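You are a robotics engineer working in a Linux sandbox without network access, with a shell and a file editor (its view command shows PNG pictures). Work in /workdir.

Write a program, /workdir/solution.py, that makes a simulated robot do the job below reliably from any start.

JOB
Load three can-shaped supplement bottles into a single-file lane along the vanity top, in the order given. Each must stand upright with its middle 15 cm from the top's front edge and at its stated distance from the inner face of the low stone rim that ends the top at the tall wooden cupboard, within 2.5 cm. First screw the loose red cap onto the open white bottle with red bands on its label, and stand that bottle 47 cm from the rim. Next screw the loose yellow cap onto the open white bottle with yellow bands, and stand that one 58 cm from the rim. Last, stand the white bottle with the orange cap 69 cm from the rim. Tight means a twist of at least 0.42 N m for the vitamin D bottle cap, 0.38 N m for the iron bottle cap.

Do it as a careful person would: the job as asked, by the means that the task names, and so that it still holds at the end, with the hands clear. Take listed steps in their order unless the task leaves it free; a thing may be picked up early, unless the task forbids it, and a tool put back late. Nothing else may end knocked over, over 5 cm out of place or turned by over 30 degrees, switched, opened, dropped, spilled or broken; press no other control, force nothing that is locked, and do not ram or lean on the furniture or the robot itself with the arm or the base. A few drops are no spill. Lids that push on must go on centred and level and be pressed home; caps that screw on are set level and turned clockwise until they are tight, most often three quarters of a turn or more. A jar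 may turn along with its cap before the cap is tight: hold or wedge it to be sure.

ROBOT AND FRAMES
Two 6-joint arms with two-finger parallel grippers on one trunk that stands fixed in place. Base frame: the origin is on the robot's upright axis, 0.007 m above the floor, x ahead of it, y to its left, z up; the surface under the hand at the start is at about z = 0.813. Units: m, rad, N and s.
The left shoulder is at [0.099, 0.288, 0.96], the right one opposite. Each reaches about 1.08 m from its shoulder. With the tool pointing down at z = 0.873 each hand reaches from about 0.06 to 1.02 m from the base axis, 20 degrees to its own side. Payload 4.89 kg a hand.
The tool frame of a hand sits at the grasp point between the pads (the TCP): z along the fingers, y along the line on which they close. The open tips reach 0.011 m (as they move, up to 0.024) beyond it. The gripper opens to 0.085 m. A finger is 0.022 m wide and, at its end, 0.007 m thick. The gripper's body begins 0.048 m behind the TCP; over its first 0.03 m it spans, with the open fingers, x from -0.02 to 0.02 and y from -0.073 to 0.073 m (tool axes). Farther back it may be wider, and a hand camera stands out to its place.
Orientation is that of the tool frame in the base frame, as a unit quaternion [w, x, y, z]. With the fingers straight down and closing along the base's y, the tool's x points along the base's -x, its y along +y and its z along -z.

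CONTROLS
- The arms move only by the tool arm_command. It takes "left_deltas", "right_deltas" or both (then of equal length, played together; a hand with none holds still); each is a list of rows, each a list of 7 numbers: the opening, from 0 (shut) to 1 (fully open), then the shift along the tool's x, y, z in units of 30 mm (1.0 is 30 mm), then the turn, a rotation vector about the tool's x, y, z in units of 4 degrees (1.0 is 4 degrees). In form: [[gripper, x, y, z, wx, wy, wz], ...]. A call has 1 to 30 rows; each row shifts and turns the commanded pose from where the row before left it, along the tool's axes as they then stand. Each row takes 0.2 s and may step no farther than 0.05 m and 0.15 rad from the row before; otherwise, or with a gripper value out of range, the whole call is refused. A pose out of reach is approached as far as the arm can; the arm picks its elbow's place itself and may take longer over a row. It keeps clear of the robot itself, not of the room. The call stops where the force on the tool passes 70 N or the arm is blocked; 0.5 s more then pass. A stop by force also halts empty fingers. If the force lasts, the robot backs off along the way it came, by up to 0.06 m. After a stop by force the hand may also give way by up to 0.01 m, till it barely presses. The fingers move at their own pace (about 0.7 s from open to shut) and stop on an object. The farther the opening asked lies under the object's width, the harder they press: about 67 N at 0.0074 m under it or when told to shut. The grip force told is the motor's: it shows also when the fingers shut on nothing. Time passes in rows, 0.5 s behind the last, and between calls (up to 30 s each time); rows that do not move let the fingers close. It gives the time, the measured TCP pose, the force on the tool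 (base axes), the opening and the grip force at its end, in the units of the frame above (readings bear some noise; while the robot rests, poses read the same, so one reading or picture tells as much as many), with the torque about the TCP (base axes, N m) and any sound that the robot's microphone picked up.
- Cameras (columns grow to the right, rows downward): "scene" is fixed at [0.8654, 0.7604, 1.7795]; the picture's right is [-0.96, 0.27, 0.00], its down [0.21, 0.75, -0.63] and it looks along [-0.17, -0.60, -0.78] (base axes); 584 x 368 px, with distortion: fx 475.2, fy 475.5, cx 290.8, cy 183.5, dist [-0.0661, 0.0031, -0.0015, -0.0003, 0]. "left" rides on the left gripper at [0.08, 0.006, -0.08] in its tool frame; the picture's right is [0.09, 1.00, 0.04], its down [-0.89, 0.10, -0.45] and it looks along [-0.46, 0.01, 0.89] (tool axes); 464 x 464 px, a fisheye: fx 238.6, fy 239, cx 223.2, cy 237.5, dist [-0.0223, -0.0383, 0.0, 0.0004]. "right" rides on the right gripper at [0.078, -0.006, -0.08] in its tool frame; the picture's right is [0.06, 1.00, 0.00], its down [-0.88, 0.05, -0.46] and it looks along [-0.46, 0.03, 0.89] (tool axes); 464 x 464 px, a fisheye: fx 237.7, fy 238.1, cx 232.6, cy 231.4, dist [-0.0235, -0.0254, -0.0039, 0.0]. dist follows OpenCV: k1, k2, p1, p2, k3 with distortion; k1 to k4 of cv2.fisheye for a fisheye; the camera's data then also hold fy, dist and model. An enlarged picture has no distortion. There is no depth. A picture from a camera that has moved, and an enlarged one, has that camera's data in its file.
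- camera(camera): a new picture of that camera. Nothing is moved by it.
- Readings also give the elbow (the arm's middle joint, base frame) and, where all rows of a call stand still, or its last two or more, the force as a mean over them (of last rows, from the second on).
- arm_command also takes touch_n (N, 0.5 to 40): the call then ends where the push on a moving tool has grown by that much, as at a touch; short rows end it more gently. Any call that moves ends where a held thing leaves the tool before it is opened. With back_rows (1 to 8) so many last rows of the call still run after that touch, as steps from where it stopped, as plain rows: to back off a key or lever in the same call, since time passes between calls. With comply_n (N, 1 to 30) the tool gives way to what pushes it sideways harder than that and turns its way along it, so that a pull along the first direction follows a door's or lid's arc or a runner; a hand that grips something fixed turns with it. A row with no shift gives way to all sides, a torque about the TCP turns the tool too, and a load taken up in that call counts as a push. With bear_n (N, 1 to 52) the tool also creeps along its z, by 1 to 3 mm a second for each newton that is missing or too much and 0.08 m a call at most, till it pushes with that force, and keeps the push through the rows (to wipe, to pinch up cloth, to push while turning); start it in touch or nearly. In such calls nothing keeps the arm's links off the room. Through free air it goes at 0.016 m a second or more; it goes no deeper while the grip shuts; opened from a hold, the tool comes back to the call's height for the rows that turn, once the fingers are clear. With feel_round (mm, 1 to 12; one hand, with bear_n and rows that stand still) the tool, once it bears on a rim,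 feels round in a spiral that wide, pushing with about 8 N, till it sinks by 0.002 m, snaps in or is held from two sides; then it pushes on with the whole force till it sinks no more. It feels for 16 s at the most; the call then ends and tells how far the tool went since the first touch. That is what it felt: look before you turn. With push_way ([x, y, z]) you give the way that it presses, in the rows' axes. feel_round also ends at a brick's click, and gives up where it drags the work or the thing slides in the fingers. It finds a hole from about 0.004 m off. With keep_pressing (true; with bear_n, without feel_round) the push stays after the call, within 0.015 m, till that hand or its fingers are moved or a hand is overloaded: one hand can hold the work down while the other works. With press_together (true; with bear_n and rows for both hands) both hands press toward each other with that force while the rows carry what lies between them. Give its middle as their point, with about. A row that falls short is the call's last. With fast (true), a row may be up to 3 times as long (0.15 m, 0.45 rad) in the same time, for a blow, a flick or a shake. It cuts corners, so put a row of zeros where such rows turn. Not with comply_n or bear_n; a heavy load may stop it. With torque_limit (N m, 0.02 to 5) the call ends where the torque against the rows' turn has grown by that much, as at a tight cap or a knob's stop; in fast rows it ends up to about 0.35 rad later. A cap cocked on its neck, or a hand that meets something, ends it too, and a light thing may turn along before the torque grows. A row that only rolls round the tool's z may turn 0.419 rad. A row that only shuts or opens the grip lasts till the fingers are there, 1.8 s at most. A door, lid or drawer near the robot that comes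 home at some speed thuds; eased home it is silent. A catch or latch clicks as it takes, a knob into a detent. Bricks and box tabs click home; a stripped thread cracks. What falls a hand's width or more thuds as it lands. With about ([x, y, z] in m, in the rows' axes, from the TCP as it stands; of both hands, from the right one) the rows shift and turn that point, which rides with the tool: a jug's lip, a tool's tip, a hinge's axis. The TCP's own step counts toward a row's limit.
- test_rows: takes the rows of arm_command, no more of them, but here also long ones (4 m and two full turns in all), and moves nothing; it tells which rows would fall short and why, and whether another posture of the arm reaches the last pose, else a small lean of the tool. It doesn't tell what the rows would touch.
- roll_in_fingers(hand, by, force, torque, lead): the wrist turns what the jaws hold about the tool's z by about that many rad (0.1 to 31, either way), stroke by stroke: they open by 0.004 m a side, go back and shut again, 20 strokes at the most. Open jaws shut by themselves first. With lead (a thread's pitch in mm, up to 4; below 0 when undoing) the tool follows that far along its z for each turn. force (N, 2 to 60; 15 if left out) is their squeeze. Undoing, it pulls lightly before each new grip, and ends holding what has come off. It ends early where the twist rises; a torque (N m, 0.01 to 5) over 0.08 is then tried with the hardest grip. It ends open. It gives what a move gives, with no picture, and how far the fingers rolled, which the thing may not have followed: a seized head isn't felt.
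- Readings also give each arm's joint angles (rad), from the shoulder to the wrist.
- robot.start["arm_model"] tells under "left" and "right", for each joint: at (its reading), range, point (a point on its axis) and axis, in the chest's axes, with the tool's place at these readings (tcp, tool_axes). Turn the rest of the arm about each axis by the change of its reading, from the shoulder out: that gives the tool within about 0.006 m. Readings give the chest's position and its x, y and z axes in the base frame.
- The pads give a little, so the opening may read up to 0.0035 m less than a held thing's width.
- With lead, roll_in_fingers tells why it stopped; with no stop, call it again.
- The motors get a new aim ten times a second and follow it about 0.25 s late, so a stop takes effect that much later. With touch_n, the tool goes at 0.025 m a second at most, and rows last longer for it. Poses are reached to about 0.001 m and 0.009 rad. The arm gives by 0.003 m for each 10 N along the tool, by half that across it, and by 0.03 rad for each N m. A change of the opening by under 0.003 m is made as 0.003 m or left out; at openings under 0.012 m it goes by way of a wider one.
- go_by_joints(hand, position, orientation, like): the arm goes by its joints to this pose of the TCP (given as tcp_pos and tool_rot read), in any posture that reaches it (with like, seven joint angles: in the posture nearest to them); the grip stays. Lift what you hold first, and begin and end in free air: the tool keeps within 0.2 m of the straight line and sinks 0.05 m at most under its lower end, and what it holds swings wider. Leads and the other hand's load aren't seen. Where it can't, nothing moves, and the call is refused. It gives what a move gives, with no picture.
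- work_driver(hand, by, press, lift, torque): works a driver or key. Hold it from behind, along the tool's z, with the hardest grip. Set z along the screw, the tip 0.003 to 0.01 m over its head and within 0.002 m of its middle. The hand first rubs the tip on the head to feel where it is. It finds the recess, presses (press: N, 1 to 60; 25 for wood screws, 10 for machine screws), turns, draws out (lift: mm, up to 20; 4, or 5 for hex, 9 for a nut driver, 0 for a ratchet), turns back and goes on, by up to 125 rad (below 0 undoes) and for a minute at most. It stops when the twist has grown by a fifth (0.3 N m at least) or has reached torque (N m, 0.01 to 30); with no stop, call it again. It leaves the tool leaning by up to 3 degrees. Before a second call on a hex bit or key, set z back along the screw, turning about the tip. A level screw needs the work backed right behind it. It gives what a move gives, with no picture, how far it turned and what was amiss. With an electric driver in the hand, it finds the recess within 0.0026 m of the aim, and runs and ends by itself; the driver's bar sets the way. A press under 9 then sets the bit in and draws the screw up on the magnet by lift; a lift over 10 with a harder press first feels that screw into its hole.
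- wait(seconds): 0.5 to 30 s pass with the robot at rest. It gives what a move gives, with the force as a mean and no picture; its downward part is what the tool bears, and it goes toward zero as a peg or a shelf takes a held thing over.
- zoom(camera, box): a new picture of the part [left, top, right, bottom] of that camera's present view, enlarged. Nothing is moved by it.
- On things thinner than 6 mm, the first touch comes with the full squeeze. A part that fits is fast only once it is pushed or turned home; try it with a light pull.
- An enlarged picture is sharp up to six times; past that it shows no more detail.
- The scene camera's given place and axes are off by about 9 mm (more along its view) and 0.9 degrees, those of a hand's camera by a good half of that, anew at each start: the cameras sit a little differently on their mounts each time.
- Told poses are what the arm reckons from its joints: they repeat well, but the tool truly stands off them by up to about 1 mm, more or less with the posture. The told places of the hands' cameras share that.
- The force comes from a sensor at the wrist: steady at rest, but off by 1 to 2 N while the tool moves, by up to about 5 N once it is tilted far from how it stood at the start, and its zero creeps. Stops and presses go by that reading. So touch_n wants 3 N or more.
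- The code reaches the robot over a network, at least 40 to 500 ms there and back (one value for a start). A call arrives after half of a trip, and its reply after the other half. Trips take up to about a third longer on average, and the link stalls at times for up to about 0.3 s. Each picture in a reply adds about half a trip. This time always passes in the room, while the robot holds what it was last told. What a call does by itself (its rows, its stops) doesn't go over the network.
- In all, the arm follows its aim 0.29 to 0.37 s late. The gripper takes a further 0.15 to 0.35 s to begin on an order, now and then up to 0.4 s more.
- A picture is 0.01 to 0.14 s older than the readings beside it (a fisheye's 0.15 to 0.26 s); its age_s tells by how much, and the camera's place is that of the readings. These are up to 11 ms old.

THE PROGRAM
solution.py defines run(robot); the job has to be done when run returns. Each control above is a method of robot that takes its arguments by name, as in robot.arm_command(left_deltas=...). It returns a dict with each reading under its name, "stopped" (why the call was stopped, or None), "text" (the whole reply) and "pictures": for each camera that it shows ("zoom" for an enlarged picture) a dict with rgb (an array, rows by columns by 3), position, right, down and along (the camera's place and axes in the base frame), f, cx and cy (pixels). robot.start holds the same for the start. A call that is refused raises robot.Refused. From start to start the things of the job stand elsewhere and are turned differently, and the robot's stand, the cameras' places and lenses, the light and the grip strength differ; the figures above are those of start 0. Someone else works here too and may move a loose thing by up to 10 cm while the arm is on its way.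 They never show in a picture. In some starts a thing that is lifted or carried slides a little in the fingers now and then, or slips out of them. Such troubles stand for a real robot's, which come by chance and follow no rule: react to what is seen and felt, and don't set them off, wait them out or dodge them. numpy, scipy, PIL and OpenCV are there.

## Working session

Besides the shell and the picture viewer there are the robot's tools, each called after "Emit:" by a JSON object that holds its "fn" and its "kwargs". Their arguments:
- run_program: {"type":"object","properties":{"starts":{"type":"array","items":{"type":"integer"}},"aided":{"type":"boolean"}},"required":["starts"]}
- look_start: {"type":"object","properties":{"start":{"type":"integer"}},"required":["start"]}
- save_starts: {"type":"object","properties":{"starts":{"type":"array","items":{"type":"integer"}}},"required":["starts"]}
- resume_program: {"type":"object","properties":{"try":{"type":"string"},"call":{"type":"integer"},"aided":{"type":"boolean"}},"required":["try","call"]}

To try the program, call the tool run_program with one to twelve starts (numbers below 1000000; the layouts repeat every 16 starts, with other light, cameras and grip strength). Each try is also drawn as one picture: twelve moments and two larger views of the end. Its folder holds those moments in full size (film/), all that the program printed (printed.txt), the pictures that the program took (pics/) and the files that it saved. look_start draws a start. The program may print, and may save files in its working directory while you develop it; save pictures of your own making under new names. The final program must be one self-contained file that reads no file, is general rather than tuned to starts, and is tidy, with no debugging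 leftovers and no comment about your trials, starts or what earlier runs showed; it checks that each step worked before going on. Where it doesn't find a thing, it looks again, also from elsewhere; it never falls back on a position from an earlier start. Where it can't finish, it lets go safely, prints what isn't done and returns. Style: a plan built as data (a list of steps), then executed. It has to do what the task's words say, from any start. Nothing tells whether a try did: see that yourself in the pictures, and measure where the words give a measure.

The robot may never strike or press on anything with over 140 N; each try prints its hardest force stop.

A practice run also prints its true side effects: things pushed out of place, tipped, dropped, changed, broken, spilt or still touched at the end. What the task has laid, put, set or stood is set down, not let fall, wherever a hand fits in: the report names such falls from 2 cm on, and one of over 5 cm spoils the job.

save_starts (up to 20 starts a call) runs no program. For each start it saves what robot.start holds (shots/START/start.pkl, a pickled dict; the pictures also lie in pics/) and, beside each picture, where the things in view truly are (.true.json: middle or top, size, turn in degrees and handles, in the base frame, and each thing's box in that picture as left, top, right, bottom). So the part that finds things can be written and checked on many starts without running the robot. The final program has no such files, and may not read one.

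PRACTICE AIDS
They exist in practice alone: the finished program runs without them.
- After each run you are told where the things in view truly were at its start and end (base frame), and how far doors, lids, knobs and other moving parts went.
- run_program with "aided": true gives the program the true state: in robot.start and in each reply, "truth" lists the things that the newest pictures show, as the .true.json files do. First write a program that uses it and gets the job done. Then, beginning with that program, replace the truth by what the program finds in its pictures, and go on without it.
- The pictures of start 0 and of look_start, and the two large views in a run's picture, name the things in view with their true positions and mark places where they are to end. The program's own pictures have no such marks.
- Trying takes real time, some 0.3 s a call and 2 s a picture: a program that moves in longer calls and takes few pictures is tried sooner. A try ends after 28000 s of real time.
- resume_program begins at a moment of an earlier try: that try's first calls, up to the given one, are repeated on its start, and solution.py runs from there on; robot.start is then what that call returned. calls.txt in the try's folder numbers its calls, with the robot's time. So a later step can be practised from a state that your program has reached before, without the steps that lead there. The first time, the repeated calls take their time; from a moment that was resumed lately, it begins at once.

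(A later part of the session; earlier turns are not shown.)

```bash
cd /workdir && cat parts/40_find.py
```

```text
# ---------------------------------------------------------------- finding things

CAP_LEVELS = np.arange(0.009, 0.019, 0.003)
BOTTLE_LEVELS = np.arange(0.066, 0.106, 0.003)
DISC_RADII = np.arange(0.0145, 0.0275, 0.0015)

# Ways in which an outline may change in a fit: x, y, z, radius, skirt and a tilt about x, y, z.
SLIDING = np.eye(8)[:2]
SIZED = np.eye(8)[:4]
SIZED_ON_TOP = SIZED + np.outer([0, 0, 1, 0], np.eye(8)[4])
LOOSE = np.eye(8)[[0, 1, 2, 5, 6]]


@dataclass
class Thing:
    """A loose "cap", an "open" bottle or a "closed" one, by the circle at its top."""
    kind: str
    colour: str
    top: np.ndarray
    radius: float
    skirt: float

    @property
    def girth(self):
        """Radius of the widest part."""
        return self.radius + {"cap": 0.0, "open": 0.0075, "closed": 0.0025}[self.kind]


def slopes(view, image, grid, z):
    """An image's slopes along x and y at level z, about 1 at any plain edge."""
    flat, seen = view.flatten(image, grid, z)
    along_x, along_y = cv2.Sobel(flat, -1, 0, 1) / 8, cv2.Sobel(flat, -1, 1, 0) / 8
    weight = seen / np.sqrt(cv2.blur(along_x ** 2 + along_y ** 2, (5, 5)) + 2.0)
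    return along_x * weight, along_y * weight, seen.astype(np.float32)


def relief(views, grid, top):
    """Heights over the top, cell by cell, of the outlines on which several views agree."""
    levels = top + np.arange(0, 0.17, 0.004)
    pixels = np.stack(np.meshgrid(*[np.arange(0, n, 2) for n in views[0].clear.shape[::-1]]), -1)
    drifts = [(view.on_level(pixels, view.eye[2] - 1) - view.eye)[..., :2] for view in views]
    drifts = [np.float32(drift[..., ::-1] / grid.cell) for drift in drifts]
    best = np.zeros((len(views),) + pixels.shape[:2], np.float32)
    chosen = np.zeros(best.shape, int)
    for number, z in enumerate(levels):
        fields = [slopes(view, view.soft, grid, z) for view in views]
        all_x, all_y, count = map(sum, zip(*fields))
        others = np.maximum(count - 1, 3)
        for k, (view, (own_x, own_y, _)) in enumerate(zip(views, fields)):
            accord = cv2.blur((own_x * (all_x - own_x) + own_y * (all_y - own_y)) / others, (5, 5))
            below = np.float32((view.eye[:2] - grid.low)[::-1] / grid.cell)
            accord = cv2.remap(accord, below + drifts[k] * np.float32(view.eye[2] - z), None,
                               cv2.INTER_LINEAR)
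            chosen[k][accord > best[k]] = number
            np.maximum(best[k], accord, out=best[k])
    votes = np.zeros(grid.shape + levels.shape, np.uint8)
    for view, accord, number in zip(views, best, chosen):
        sure = (accord > 0.25) & (number > 1)
        points = view.on_level(pixels[sure], levels[number[sure], None])
        own = np.zeros_like(votes)
        own[grid.index(points) + (number[sure],)] = 1
        votes += ndimage.maximum_filter(own, (2, 2, 2))
    support = np.maximum(votes, 2) - 2
    labels, _ = ndimage.label(support, np.ones((3, 3, 3)))
    support *= (np.bincount(labels.ravel(), support.ravel()) >= 130)[labels]
    groups, _ = ndimage.label(ndimage.binary_dilation(support.any(2), iterations=2))
    real = (np.bincount(groups.ravel(), support.sum(2).ravel()) >= 450)[groups]
    return real * ((support > 0) * (levels - top)).max(2)


def find_discs(views, grid, levels, radii, least):
    """Level circles that are paler outside than in: (score, centre, radius), best first."""
    reach = int(max(radii) / grid.cell) + 3
    offsets = np.mgrid[-reach:reach + 1, -reach:reach + 1].astype(np.float32)
    distance = np.hypot(*offsets) + 1e-6
    best, where = np.zeros(grid.shape, np.float32), np.zeros(grid.shape + (2,))
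    for z in levels:
        all_x, all_y, count = map(sum, zip(*[slopes(view, view.pale, grid, z) for view in views]))
        count = np.maximum(count, min(len(views), 4))
        for radius in radii:
            ring = np.exp(-(distance - radius / grid.cell) ** 2 / 0.8)
            outward = ring / ring.sum() * offsets / distance
            score = (cv2.filter2D(all_x / count, -1, outward[0])
                     + cv2.filter2D(all_y / count, -1, outward[1]))
            where[score > best] = z, radius
            best = np.maximum(best, score)
    peaks = np.argwhere((best == ndimage.maximum_filter(best, 2 * reach)) & (best > least))
    discs = [(float(best[i, j]), at_height(grid.place([i, j]), where[i, j, 0]), where[i, j, 1])
             for i, j in peaks]
    return sorted(discs, key=lambda disc: -disc[0])


def warmth(tints):
    """How vivid colours between red and yellow are, and their hue from 0 (red) to 1 (yellow)."""
    red, green, blue = np.moveaxis(tints, -1, 0)
    return (red - blue) / np.maximum(red, 0.15), (green - blue) / np.maximum(red - blue, 1e-3)


def lid_tint(views, centre, radius):
    """The colour inside a disc, from the views with the least glare on it."""
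    points = centre + 0.55 * radius * heading(np.linspace(0, 2 * np.pi, 12, endpoint=False))
    samples = [view.sample(view.tint, points) for view in views]
    tints = sorted((np.median(tint, axis=0) for tint, seen in samples if seen.all()), key=min)
    return np.median(tints[:len(tints) // 2 + 1], axis=0) if tints else np.ones(3)


def wall_tints(views, centre, radius, heights):
    """Colours of an upright cylinder at these heights, from the views that see its side."""
    tints = [np.empty((0, len(heights), 3))]
    for view in views:
        toward = view.eye - centre
        if norm(toward[:2]) > 0.35 * toward[2]:
            ring = at_height(centre, 0) + radius * heading(bearing(toward) + np.linspace(-.6, .6, 9))
            tint, seen = view.sample(view.tint, ring[:, None] + heights[:, None] * UP)
            tints.append(tint[seen.all(1)])
    return np.vstack(tints)



def outline(view, thing, tilt=np.eye(3)):
    """Points round a thing's top as the view sees it, from its centre, and their outward ways."""
    outward = heading(np.linspace(0, 2 * np.pi, 64, endpoint=False)) @ tilt.T
    facing = outward @ (view.eye - thing.top) > thing.radius
    return thing.radius * outward - thing.skirt * facing[:, None] * tilt[:, 2], outward


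def edge_pixels(view, thing, tilt, reach):
    """Where the outline truly lies within reach of its place; which points are seen and sharp."""
    points, outward = outline(view, thing, tilt)
    offsets = np.linspace(-reach, reach, 41)
    lines = thing.top + points[:, None] + offsets[:, None] * outward[:, None]
    values, seen = view.sample(view.pale, lines)
    step = offsets[1] - offsets[0]
    rise = ndimage.gaussian_filter1d(values, 0.0003 / step, order=1, mode="nearest") / (1000 * step)
    peak = rise.argmax(1)
    sharp = (rise.max(1) > 4) & (peak > 1) & (peak < len(offsets) - 2)
    return view.pixels(lines[np.arange(len(lines)), peak]), seen.all(1), sharp


def fit_outline(views, thing, free, leeway=0.006):
    """Fit a thing's outline to the views.

    Each row of free is one way in which it may change: a shift, growth of the radius and
    the skirt, and a tilt. Gives the fitted thing, its tilt and the share of the outline that fits.
    """
    def changed(amounts):
        change = amounts @ free
        return replace(thing, top=thing.top + change[:3], radius=thing.radius + change[3],
                       skirt=thing.skirt + change[4]), spin(change[5:])

    def misfit(amounts, edges):
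        fitted, tilt = changed(amounts)
        gaps = []
        for view, rays, drops in edges:
            centres = fitted.top - fitted.skirt * drops * tilt[:, 2] - view.eye
            hits = rays * (centres @ tilt[:, 2] / (rays @ tilt[:, 2]))[:, None]
            doubt = 0.0003 + 0.001 * norm(centres, axis=1)
            gaps.append((norm(hits - centres, axis=1) - fitted.radius) / doubt)
        return np.concatenate(gaps + [amounts / np.where(free[:, 5:].any(1), 0.2, 0.007)])

    steps = np.arange(-leeway, leeway + 1e-6, 0.001)
    trials = np.array(list(itertools.product(steps, steps)))
    strength = np.zeros(len(trials))
    for view in views:
        points, outward = outline(view, thing)
        points = thing.top + (trials @ free[:2, :3])[:, None] + points
        outside, seen = view.sample(view.pale, points + 0.0008 * outward)
        inside, _ = view.sample(view.pale, points - 0.0008 * outward)
        strength += (np.tanh((outside - inside) / 20) * seen).sum(1)
    amounts = np.r_[trials[strength.argmax()], np.zeros(len(free) - 2)]
    for reach in (0.004, 0.003, 0.002):
        fitted, tilt = changed(amounts)
        edges, count = [], 0
        for view in views:
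            pixels, seen, sharp = edge_pixels(view, fitted, tilt, reach)
            drops = outline(view, fitted, tilt)[0] @ tilt[:, 2:] < -1e-6
            edges.append((view, view.rays(pixels[seen & sharp]), drops[seen & sharp]))
            count += seen.sum()
        fit = least_squares(misfit, amounts, args=(edges,), loss="cauchy", x_scale=0.001)
        amounts = fit.x
    return *changed(amounts), np.sum(abs(fit.fun[:-len(free)]) < 2) / max(count, 20)


def name_disc(views, centre, radius, top):
    """The thing whose top a disc is, if it is one of the job's; "warm" is yellow or orange."""
    height, lid = centre[2] - top, lid_tint(views, centre, radius)
    vivid, hue = warmth(lid)
    if height < 0.03:
        known = vivid > 0.28 and radius > 0.018
        return Thing("cap", "red" if hue < 0.4 else "yellow", centre, radius, height) if known else None
    closed = vivid > 0.28
    thing = Thing("closed" if closed else "open", "red" if hue < 0.35 else "warm", centre, radius,
                  0.012 * closed)
    walls = wall_tints(views, centre, thing.girth, top + height * np.linspace(0.4, 0.75, 15))
    if not len(walls):
        return None
    walls = np.median(walls, axis=0)
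    bands, hues = warmth(walls)
    if walls.min(1).max() < 0.65:
        return None
    if closed:
        return thing
    if lid[0] < 0.7 and vivid > -0.25 and bands.max() > 0.18 and walls[-2:].min() > 0.6:
        return replace(thing, colour="red" if hues[bands.argmax()] < 0.47 else "yellow")
    return None


def find_things(views, grid, top):
    """The caps and bottles on the top, the plainest first."""
    things = []
    for levels, free in ((BOTTLE_LEVELS, SIZED), (CAP_LEVELS, SIZED_ON_TOP)):
        for _, centre, radius in find_discs(views, grid, top + levels, DISC_RADII, 0.5):
            thing = name_disc(views, centre, radius, top)
            if thing and all(apart(centre, other.top) > 0.035 for other in things):
                thing, _, share = fit_outline(views, thing, free, 0.002)
                if share > 0.8:
                    things.append(thing)
    return things


def find_front_edge(views, grid, top):
    """A point of the top's front edge and the level way inward from it."""
    all_x, _, count = map(sum, zip(*[slopes(view, view.soft, grid, top) for view in views]))
    flats = [view.flatten(view.tint[..., 1], grid, top) for view in views]
    bright = sum(flat * seen for flat, seen in flats) / np.maximum(count, 1)
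    rise = ndimage.gaussian_filter1d(bright, 4, axis=0, order=1)
    edge = np.maximum(all_x, 0) / np.maximum(count, 1) * rise * ndimage.minimum_filter(count > 0, 25)
    across, middles = grid.xy[0, ::4, 1], np.arange(grid.low[0], 0.75, 0.001)
    best = (0.0, None, None)
    for slant in np.arange(-0.35, 0.35, 0.002):
        lines = np.stack(np.broadcast_arrays(middles[:, None] + slant * across, across), -1)
        scores = edge[grid.index(lines)].mean(0)
        best = max(best, (scores.max(), middles[scores.argmax()], slant), key=lambda line: line[0])
    if best[0] < 0.01:
        raise Setback("the top's front edge was not seen")
    return np.array([best[1], 0.0, top]), heading(-np.arctan(best[2]))


def find_rim(views, edge, inward):
    """Where the front edge meets the rim's inner face, by the dark line at the rim's foot."""
    along, offsets = np.cross(UP, inward), np.arange(-1.05, -0.35, 0.001)
    points = edge + np.arange(0.12, 0.56, 0.005)[:, None, None] * inward + offsets[:, None] * along
    lines, stone = [], []
    for view in views:
        values, seen = view.sample(view.soft, points)
        dark = ndimage.gaussian_filter1d(np.log(values + 10), 4, order=2) * 1000
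        lines.append(np.median(dark * seen, axis=0))
        stone.append(np.median(warmth(view.sample(view.tint, points + 0.03 * UP)[0])[0], axis=0))
    score = np.median(lines, axis=0) * (np.median(stone, axis=0) < 0.3)
    if score.max() < 0.5:
        raise Setback("the rim at the cupboard was not seen")
    return edge + offsets[score.argmax()] * along
```

```bash
cd /workdir && cat parts/50_arm.py parts/60_room.py
```

```text
# ---------------------------------------------------------------- the arms

FOOT = np.array([0.06, -0.42, 0.96])
UPPER_ARM, FOREARM, WRIST_SIDE, WRIST_LINK, HAND_LENGTH = 0.425, 0.392, 0.134, 0.1, 0.242
JOINT_LOW = np.array([-2.8, -1.5, 0.25, -1.05, -2.85, -2.97])
JOINT_HIGH = np.array([2.8, 1.85, 2.7, 4.65, 2.85, 2.97])
WIDE_OPEN = 0.085
WIDE_WINDOW = (-0.75, -1.15, 0.75, 0.35)
FINGER_BALLS, HAND_BALLS = 12, 29


def tip_reach(width):
    """How far the finger tips stand beyond the TCP at this opening."""
    return float(np.sqrt(0.057 ** 2 - (width / 2 - 0.006) ** 2) - 0.0328)


def hand_balls(width):
    """Balls (x, y, z, radius) that enclose the hand, in tool axes, fingers first."""
    tip, half = tip_reach(width), width / 2
    balls = [(x, side * (half + 0.007), tip - back, 0.009)
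             for side in (-1, 1) for x in (-0.004, 0.004) for back in (0.008, 0.02, 0.032)]
    for side in (-1, 1):
        balls += [(0, side * (half + 0.015), tip - 0.053, 0.02),
                  (0, side * (0.037 + 0.45 * half), tip - 0.075, 0.021),
                  (0, side * 0.051, tip - 0.097, 0.021)]
    balls += [(0, -0.014, -0.072, 0.027), (0, 0.014, -0.072, 0.027), (-0.04, 0, -0.094, 0.019),
              (-0.04, 0, -0.11, 0.019), (0.083, 0, -0.098, 0.021), (0.055, 0, -0.112, 0.014)]
    return np.array(balls + [(0, 0, -back, 0.043) for back in (0.12, 0.14, 0.165, 0.19, 0.215)])


def placed(balls, position, axes):
    return np.column_stack([position + balls[:, :3] @ axes.T, balls[:, 3]])


class Chain:
    """Kinematics of one arm; the left is the mirror image of the right."""

    def __init__(self, name):
        self.side = 1 if name == "right" else -1
        self.mirror = np.eye(3) if name == "right" else MIRROR

    def _frames(self, joints):
        base, shoulder, elbow, wrist, swivel, roll = joints
        out, across = heading(base), heading(base + np.pi / 2)
        pitch = shoulder + elbow - wrist
        at_elbow = FOOT + UPPER_ARM * (out * np.sin(shoulder) + UP * np.cos(shoulder))
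        at_wrist = at_elbow + FOREARM * (out * np.sin(shoulder + elbow)
                                         + UP * np.cos(shoulder + elbow))
        link = out * np.cos(pitch) - UP * np.sin(pitch)
        z = np.cross(across, link) * np.sin(swivel) + across * np.cos(swivel)
        x = -link * np.cos(roll) - np.cross(z, link) * np.sin(roll)
        tcp = at_wrist + WRIST_SIDE * across + WRIST_LINK * link + HAND_LENGTH * z
        return across, link, at_elbow, at_wrist, tcp, np.stack([x, np.cross(z, x), z], 1)

    def pose(self, joints):
        tcp, axes = self._frames(joints)[-2:]
        return self.mirror @ tcp, self.mirror @ axes @ self.mirror

    def solve(self, position, axes, flipped=False):
        """Joint angles for a pose, elbow up and well inside the limits, or None."""
        x, _, z = (self.mirror @ axes @ self.mirror).T
        centre = self.mirror @ position - HAND_LENGTH * z - FOOT
        if norm(centre[:2]) < 0.2:
            return None
        base = bearing(centre) - np.arcsin(WRIST_SIDE / norm(centre[:2]))
        out, across = heading(base), heading(base + np.pi / 2)
        sign = -1 if flipped else 1
        swivel = sign * np.arccos(np.clip(z @ across, -1, 1))
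        pitch = np.arctan2(-sign * (z @ out), -sign * z[2])
        link = out * np.cos(pitch) - UP * np.sin(pitch)
        wrist = centre - WRIST_LINK * link
        ahead, above = wrist @ out, wrist[2]
        bend = (ahead ** 2 + above ** 2 - UPPER_ARM ** 2 - FOREARM ** 2) / (2 * UPPER_ARM * FOREARM)
        if abs(bend) > 1 or abs(swivel) < 0.3:
            return None
        elbow = np.arccos(bend)
        shoulder = (np.arctan2(ahead, above)
                    - np.arctan2(FOREARM * np.sin(elbow), UPPER_ARM + FOREARM * bend))
        joints = np.array([base, shoulder, elbow, wrap(shoulder + elbow - pitch - 1.8) + 1.8,
                           swivel, np.arctan2(-x @ np.cross(z, link), -x @ link)])
        return joints if np.all((joints > JOINT_LOW) & (joints < JOINT_HIGH)) else None

    def balls(self, joints, width):
        """Balls that enclose hand and arm, in the base frame, the hand's first."""
        across, link, at_elbow, at_wrist, tcp, axes = self._frames(joints)
        knuckle = at_wrist + WRIST_SIDE * across
        tubes = ((tcp - 0.24 * axes[:, 2], tcp - 0.265 * axes[:, 2], 0.047, 2),
                 (knuckle - 0.022 * link, knuckle + 0.06 * link, 0.047, 4),
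                 (at_wrist - 0.022 * across, at_wrist + 0.09 * across, 0.047, 5),
                 (at_wrist, at_elbow, 0.048, 12),
                 (at_elbow, at_elbow + 0.16 * across, 0.068, 4),
                 (at_elbow + 0.138 * across, FOOT + 0.138 * across, 0.065, 9))
        balls = [placed(hand_balls(width), tcp, axes)]
        balls += [np.column_stack([np.linspace(start, end, count), np.full(count, radius)])
                  for start, end, radius, count in tubes]
        return np.vstack(balls) * np.append(np.diag(self.mirror), 1)


def between(start, end, step, turn):
    """Evenly spaced poses after start, up to and including end."""
    (from_place, from_axes), (to_place, to_axes) = start, end
    vector = spin_between(from_axes, to_axes)
    count = int(np.ceil(max(norm(to_place - from_place) / step, norm(vector) / turn, 1e-9)))
    return [(from_place + (to_place - from_place) * part, from_axes @ spin(vector * part))
            for part in np.arange(1, count + 1) / count]


class Arm:
    """One arm with its gripper and camera."""

    def __init__(self, robot, name, readings):
        self.robot, self.name, self.readings = robot, name, readings
        self.chain, self.mount = Chain(name), Mount()
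        self.fisheye = robot.start["pictures"][name]
        self.lens_place = self.axes.T @ (self.fisheye["position"] - self.position)
        self.lens_axes = self.axes.T @ View(self.fisheye, self.mount).told_axes
        self.width = WIDE_OPEN
        self.grasp = None
        self.load = None

    def read(self, what):
        return np.array(self.readings[f"{self.name}_{what}"], float)

    @property
    def position(self):
        return self.read("tcp_pos")

    @property
    def axes(self):
        return Rotation.from_quat(np.roll(self.read("tool_rot"), -1)).as_matrix()

    @property
    def joints(self):
        return np.delete(self.read("joint angles"), 2)

    @property
    def opening(self):
        return float(self.read("opening"))

    @property
    def balls(self):
        return self.chain.balls(self.joints, self.opening)

    def _note(self, reply):
        self.readings.update(reply)
        return reply["stopped"]

    def row(self, shift=(0, 0, 0), turn=(0, 0, 0)):
        row = np.r_[self.width / WIDE_OPEN, np.divide(shift, 0.03), np.degrees(turn) / 4]
        return row.tolist()

    def play(self, rows, **options):
        """Run rows; give the reason if they were stopped."""
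        for first in range(0, len(rows), 30):
            deltas = {f"{self.name}_deltas": rows[first:first + 30]}
            stopped = self._note(self.robot.arm_command(**deltas, **options))
            if stopped:
                return stopped
        return None

    def rest(self, seconds=0.5):
        self._note(self.robot.wait(seconds=seconds))

    def follow(self, poses, speed=0.2, **options):
        """Move in straight lines through the poses and come to rest; give the reason for a stop."""
        rows, last = [], (self.position, self.axes)
        for pose in poses:
            for place, axes in between(last, pose, 0.2 * speed, 0.13):
                rows.append(self.row(last[1].T @ (place - last[0]), spin_between(last[1], axes)))
                last = place, axes
        stopped = self.play(rows + [self.row()] * 5, **options)
        if stopped:
            self.rest()
        return stopped

    def glide(self, position, axes=None, speed=0.2, **options):
        """Move in a straight line through free air."""
        stopped = self.follow([(position, self.axes if axes is None else axes)], speed, **options)
        if stopped or norm(self.position - position) > 0.012:
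            raise Setback(f"the {self.name} hand was held up: {stopped or 'it fell short'}")

    def ease(self, position, axes):
        """Move gently and exactly to a pose at which nothing is to be met."""
        for _ in range(2):
            self.glide(position, axes, 0.025, touch_n=6)
            if norm(self.position - position) < 0.001 and norm(spin_between(self.axes, axes)) < 0.012:
                break

    def touch(self, position, axes, speed=0.01):
        """Creep toward a pose; tell whether something was met on the way."""
        return bool(self.follow([(position, axes)], speed, touch_n=4))

    def swing(self, position, axes, flipped=False):
        """Go to a pose in free air by the joints."""
        joints = self.chain.solve(position, axes, flipped)
        if joints is None:
            raise Setback(f"the {self.name} hand does not reach that far")
        if abs(joints - self.joints).max() < 0.02:
            return
        stopped = self._note(self.robot.go_by_joints(
            hand=self.name, position=position.tolist(), like=np.insert(joints, 2, 0).tolist(),
            orientation=np.roll(Rotation.from_matrix(axes).as_quat(), 1).tolist()))
        if stopped:
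            raise Setback(f"the {self.name} arm was held up: {stopped}")
        self.rest()

    def jaws(self, width):
        self.width = float(np.clip(width, 0, WIDE_OPEN))
        self.play([self.row()] * 3)

    def look(self, window=WIDE_WINDOW):
        """A view of a window (left, top, right, bottom), given as slopes off the camera's axis."""
        lens = self.fisheye
        corners = np.array([[[x, y] for y in window[1::2] for x in window[0::2]]], float)
        matrix = np.array([[lens["f"], 0, lens["cx"]], [0, lens["fy"], lens["cy"]], [0, 0, 1]])
        x, y = cv2.fisheye.distortPoints(corners, matrix, np.array(lens["dist"], float))[0].T
        box = np.round([max(x[0], x[2]), max(y[0], y[1]), min(x[1], x[3]), min(y[2], y[3])])
        reply = self.robot.zoom(camera=self.name, box=box.astype(int).tolist())
        self._note(reply)
        view = View(reply["pictures"]["zoom"], self.mount, (self.position, self.axes, self.opening))
        view.mask_fingers(0.002 if self.mount.shift.any() else 0.012)
        return view

    def look_at(self, point, radius):
        """A view enlarged round a point, out to about that radius."""
        ahead = self.axes.T @ (point - self.position) - self.lens_place
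        x, y, z = self.lens_axes.T @ ahead
        half = float(np.clip(radius * norm(ahead) / z ** 2, 0.17, 0.75))
        x, y = np.clip([x / z, y / z], half - 1.2, 1.2 - half)
        return self.look((x - half, y - half, x + half, y + half))



# ---------------------------------------------------------------- planning

TOP_GRID = Grid((0.38, -0.55), (1.2, 0.75), 0.0025)
SAFE_HEIGHT = 0.21
ROOMY = 0.025
HALF_STROKE = rad(48)
HOLD_LEAN = rad(77)
YAWS = rad(np.arange(-180, 180, 15))
LEANS = rad([0, 20, 32, 44])
LIFTS = (0.015, 0.03, 0.045, 0.07, 0.1, 0.14)


@dataclass
class Grasp:
    """A hand's pose at a thing, and the way back from it to where the hand stops to look."""
    arm: Arm
    place: np.ndarray
    offset: np.ndarray
    axes: np.ndarray
    width: float
    back: np.ndarray
    flipped: bool = False

    @property
    def position(self):
        return self.place + self.offset

    @property
    def pose(self):
        return self.position, self.axes

    @cached_property
    def strain(self):
        """How near the pose comes to the joints' limits or a locked wrist; 0 is at ease."""
        joints = self.arm.chain.solve(*self.pose, self.flipped)
        spare = np.r_[joints - JOINT_LOW, JOINT_HIGH - joints, abs(joints[4]) - 0.3]
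        return float(np.exp(-spare / 0.35).sum())

    def way_in(self, top):
        near = self.position + self.back
        return [(at_height(near, top + SAFE_HEIGHT), self.axes), (near, self.axes), self.pose]

    def moved(self, place):
        return replace(self, place=at_height(place, self.place[2]))

    def turned(self, angle):
        return replace(self, axes=spin(angle * UP) @ self.axes)

    def sweep(self, poses):
        """The arm's balls along a way, or None where the arm cannot follow it."""
        postures = []
        for start, end in zip(poses[:1] + poses, poses):
            for pose in between(start, end, 0.02, 0.2):
                joints = self.arm.chain.solve(*pose, self.flipped)
                if joints is None or postures and abs(joints - postures[-1]).max() > 0.6:
                    return None
                postures.append(joints)
        return np.array([self.arm.chain.balls(joints, self.width) for joints in postures])


def gap_between_arms(moving, still):
    """The room between two arms' balls; the hands, whose shape is known best, may come nearer."""
    gaps = norm(moving[:, :, None, :3] - still[0, :, :3], axis=3) - moving[..., 3:] - still[0, :, 3]
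    gaps[:, :HAND_BALLS, :HAND_BALLS] += 0.018
    return float(gaps.min()) - 0.012


@dataclass
class Room:
    """What a survey found: the top's corner at the rim, the job's things and the other things."""
    corner: np.ndarray
    inward: np.ndarray
    things: dict
    clutter: np.ndarray

    def __post_init__(self):
        self.top = self.corner[2]
        self.clutter[(TOP_GRID.xy - self.corner[:2]) @ self.inward[:2] < 0] = 0
        beside = np.ones(TOP_GRID.shape)
        for thing in self.things.values():
            beside = np.minimum(beside, norm(TOP_GRID.xy - thing.top[:2], axis=2) - thing.girth)
        self.clutter[beside < 0.014] = 0
        # Shadows and reflections leave low, thin fringes round the job's things.
        solid = ndimage.binary_opening(ndimage.binary_closing(self.clutter, iterations=2), iterations=5)
        solid = ndimage.binary_dilation(solid, iterations=2)
        self.clutter[(beside < np.where(self.clutter < 0.04, 0.075, 0.022)) & ~solid] = 0
        cells, heights = TOP_GRID.xy[self.clutter > 0], self.clutter[self.clutter > 0]
        self.tree = cKDTree(np.vstack([np.column_stack([cells, self.top + heights - drop])[heights > drop]
                                       for drop in np.arange(0.004, 0.17, 0.012)]))

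    def thing(self, name):
        if name not in self.things:
            raise Setback(f"the {name} was not found")
        return self.things[name]

    def lane_place(self, from_rim, from_edge):
        return self.corner + from_rim * np.cross(UP, self.inward) + from_edge * self.inward

    def gap(self, balls, but=()):
        """The room between balls and all that stands on the top but the things named."""
        if balls is None:
            return -1.0
        balls = balls.reshape(-1, 4)
        gaps = self.tree.query(balls[:, :3], distance_upper_bound=0.15)[0]
        for name, thing in self.things.items():
            if name not in but:
                beside = np.maximum(norm(balls[:, :2] - thing.top[:2], axis=1) - thing.girth, 0)
                gaps = np.minimum(gaps, np.hypot(beside, np.maximum(balls[:, 2] - thing.top[2], 0)))
        return float((gaps - balls[:, 3]).min())

    def open_ground(self, height, but):
        """For each cell, how far it is to anything taller than this or to the front edge."""
        taken = self.clutter > height
        taken |= (TOP_GRID.xy - self.corner[:2]) @ self.inward[:2] < 0
        for name, thing in self.things.items():
            if name not in but and thing.top[2] - self.top + 0.008 > height:
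                taken |= norm(TOP_GRID.xy - thing.top[:2], axis=2) < thing.girth
        return ndimage.distance_transform_edt(~taken) * TOP_GRID.cell

    def least_shift(self, names, suits):
        """One of the things named and a free place near it such that the room then suits, or None."""
        near = (abs(TOP_GRID.xy - [0.6, 0.15]) < [0.2, 0.4]).all(2)
        shifts, trial = [], copy.copy(self)
        for name in names:
            thing, free = self.things[name], near & (self.open_ground(0, [name]) > 0.055)
            shifts += [(apart(spot, thing.top) + 0.1 * (thing.kind == "open"), name, tuple(spot))
                       for spot in TOP_GRID.xy[::16, ::16][free[::16, ::16]]]
        for _, name, spot in sorted(shifts):
            thing = self.things[name]
            trial.things = {**self.things, name: replace(thing, top=at_height(spot, thing.top[2]))}
            if suits(trial):
                return name, at_height(spot, self.top)
        return None

    def route(self, name, goal, lift):
        """Places on the top by which a thing, lifted so high, gets to a goal, or None."""
        thing, ground = self.things[name], self.open_ground(lift - 0.002, [name])
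        ends, bends = np.array([thing.top[:2], goal[:2]]), TOP_GRID.xy[::6, ::6].reshape(-1, 1, 2)
        parts = np.linspace(0, 1, 40)[:, None]
        points = np.hstack([end + parts * (bends - end) for end in ends])
        needed = thing.girth + 0.025
        for end in ends:
            leaving = ground[TOP_GRID.index(end)] - 0.004 + 0.25 * norm(points - end, axis=2)
            needed = np.minimum(needed, leaving)
        free = (ground[TOP_GRID.index(points)].T >= needed).all(1)
        lengths = np.where(free, norm(bends - ends, axis=2).sum(1), np.inf)
        if lengths.min() > 1.5 * apart(*ends) + 0.1:
            return None
        return [at_height(place, self.top) for place in (ends[0], bends[lengths.argmin(), 0], ends[1])]

    def cap_grasp(self, arm, cap, yaw):
        """From above, with the closed tips just short of the cap's foot."""
        height = tip_reach(2 * cap.radius) + 0.002 - cap.skirt
        return Grasp(arm, cap.top, height * UP, downward(yaw), 2 * cap.radius + 0.018, 0.1 * UP)

    def side_grasp(self, arm, bottle, azimuth, flipped):
        """Round a bottle's body from the side, leaving its neck free."""
        offset = (self.top + 0.04 - bottle.top[2]) * UP - 0.004 * heading(azimuth)
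        return Grasp(arm, bottle.top, offset, pointing(azimuth, HOLD_LEAN), 2 * bottle.girth + 0.026,
                     0.1 * UP - 0.065 * heading(azimuth), flipped)

    def body_grasp(self, arm, bottle, yaw, lean):
        """Over the top of a bottle, deep onto its body."""
        axes = downward(yaw, -lean)
        return Grasp(arm, bottle.top, (0.006 * np.sin(lean) - 0.031) * UP, axes,
                     2 * bottle.girth + 0.022, 0.03 * UP - 0.055 * axes[:, 2])

    def entry_gap(self, grasp, name):
        return min(self.gap(grasp.sweep(grasp.way_in(self.top)), [name]), ROOMY)

    def plan_carry(self, arms, name, goal):
        """The lowest roomy way to carry a thing: grasps at both ends and the poses between."""
        thing, pairs = self.things[name], []
        for arm, lean in itertools.product(arms, LEANS[:1] if thing.kind == "cap" else LEANS):
            grasps = [self.cap_grasp(arm, thing, yaw) if thing.kind == "cap"
                      else self.body_grasp(arm, thing, yaw, lean) for yaw in YAWS]
            ends = [[(self.entry_gap(grasp.moved(place), name), yaw, grasp.moved(place))
                     for yaw, grasp in zip(YAWS, grasps)] for place in (thing.top, goal)]
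            for (gap_a, yaw_a, take), (gap_b, yaw_b, leave) in itertools.product(*ends):
                turn = wrap(yaw_b - yaw_a)
                if min(gap_a, gap_b) > 0.002 and abs(turn) < 2.2:
                    worth = gap_a + gap_b + min(gap_a, gap_b) - 0.015 * lean - 0.003 * abs(turn)
                    pairs.append((worth - 0.004 * (take.strain + leave.strain), take, leave, turn))
        pairs.sort(key=lambda pair: -pair[0])
        for lift in LIFTS:
            route = self.route(name, goal, lift)
            if route is None:
                continue
            marks = np.cumsum([0] + [apart(a, b) + 1e-6 for a, b in zip(route, route[1:])])
            parts = np.union1d(np.linspace(0, 1, 7), marks / marks[-1])
            places = np.column_stack([np.interp(parts * marks[-1], marks, own) for own in zip(*route)])
            for _, take, leave, turn in pairs[:60]:
                way = [(take.position + place - route[0] + lift * UP, take.turned(part * turn).axes)
                       for part, place in zip(parts, places)]
                closed = replace(take, width=2 * thing.girth)
                if self.gap(closed.sweep(way), [name]) > 0.008:
                    return take, way, leave
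        return None

    def cappings(self, arms, name, cap_name=None, least=0.004):
        """Ways to cap a bottle: their worth and the grasps to hold it, turn the cap and take that."""
        bottle = self.things[name]
        cap = self.thing(cap_name) if cap_name else replace(bottle, radius=bottle.girth - 0.0025, skirt=0.012)
        for (holder, turner), azimuth, flipped in itertools.product(
                itertools.permutations(arms), YAWS, (True, False)):
            hold = self.side_grasp(holder, bottle, azimuth, flipped)
            turn = self.cap_grasp(turner, replace(cap, top=bottle.top), azimuth + np.pi + HALF_STROKE)
            stroke_end, holding = turn.turned(-2 * HALF_STROKE), hold.sweep([hold.pose])
            if holding is None or (holding[0, HAND_BALLS:] @ [0, 0, 1, -1]).min() < self.top + 0.02:
                continue
            turning = turn.sweep(turn.way_in(self.top) + [stroke_end.pose])
            if turning is None:
                continue
            gaps = [self.gap(hold.sweep(hold.way_in(self.top)), [name]),
                    self.gap(turning, [name]), gap_between_arms(turning, holding),
                    0.03 - 0.015 * max(hold.strain, turn.strain, stroke_end.strain)]
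            if min(gaps) < least:
                continue
            if not cap_name:
                yield roominess(gaps), hold, turn, None
                continue
            for swing in rad([0, -30, 30, -60, 60, -90, 90]):
                take = self.cap_grasp(turner, cap, azimuth + np.pi + swing)
                fetching = take.sweep([take.pose])
                if fetching is None or gap_between_arms(fetching, holding) < least:
                    continue
                fetching = take.sweep(take.way_in(self.top) + cap_way(hold, turn, take))
                if fetching is not None:
                    more = [self.gap(fetching, [cap_name]) + 0.003, gap_between_arms(fetching, holding)]
                    if min(more) > least:
                        yield roominess(gaps + more) - 0.001 * abs(swing), hold, turn, take


def roominess(gaps):
    """The worth of a plan with these gaps; the first is the holding arm's, which lies lowest."""
    capped = np.minimum(gaps, ROOMY)
    return capped.min() + capped.sum() / 2 + 0.1 * min(gaps[0], 0.06)


def cap_way(hold, turn, take):
    """From a loose cap up and across to above its bottle, round the camera of the holding hand."""
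    above = turn.position + 0.035 * UP
    start, ahead = at_height(take.position, above[2]), heading(bearing(hold.axes[:, 2]))
    aside, square = np.cross(UP, ahead), turn.turned(-HALF_STROKE).axes
    way = [(start, take.axes)]
    if (start - above) @ ahead < 0:
        way.append((above + 0.02 * ahead + np.copysign(0.1, (start - above) @ aside) * aside, square))
    return way + [(above + 0.02 * ahead, square), (above, turn.axes)]
```

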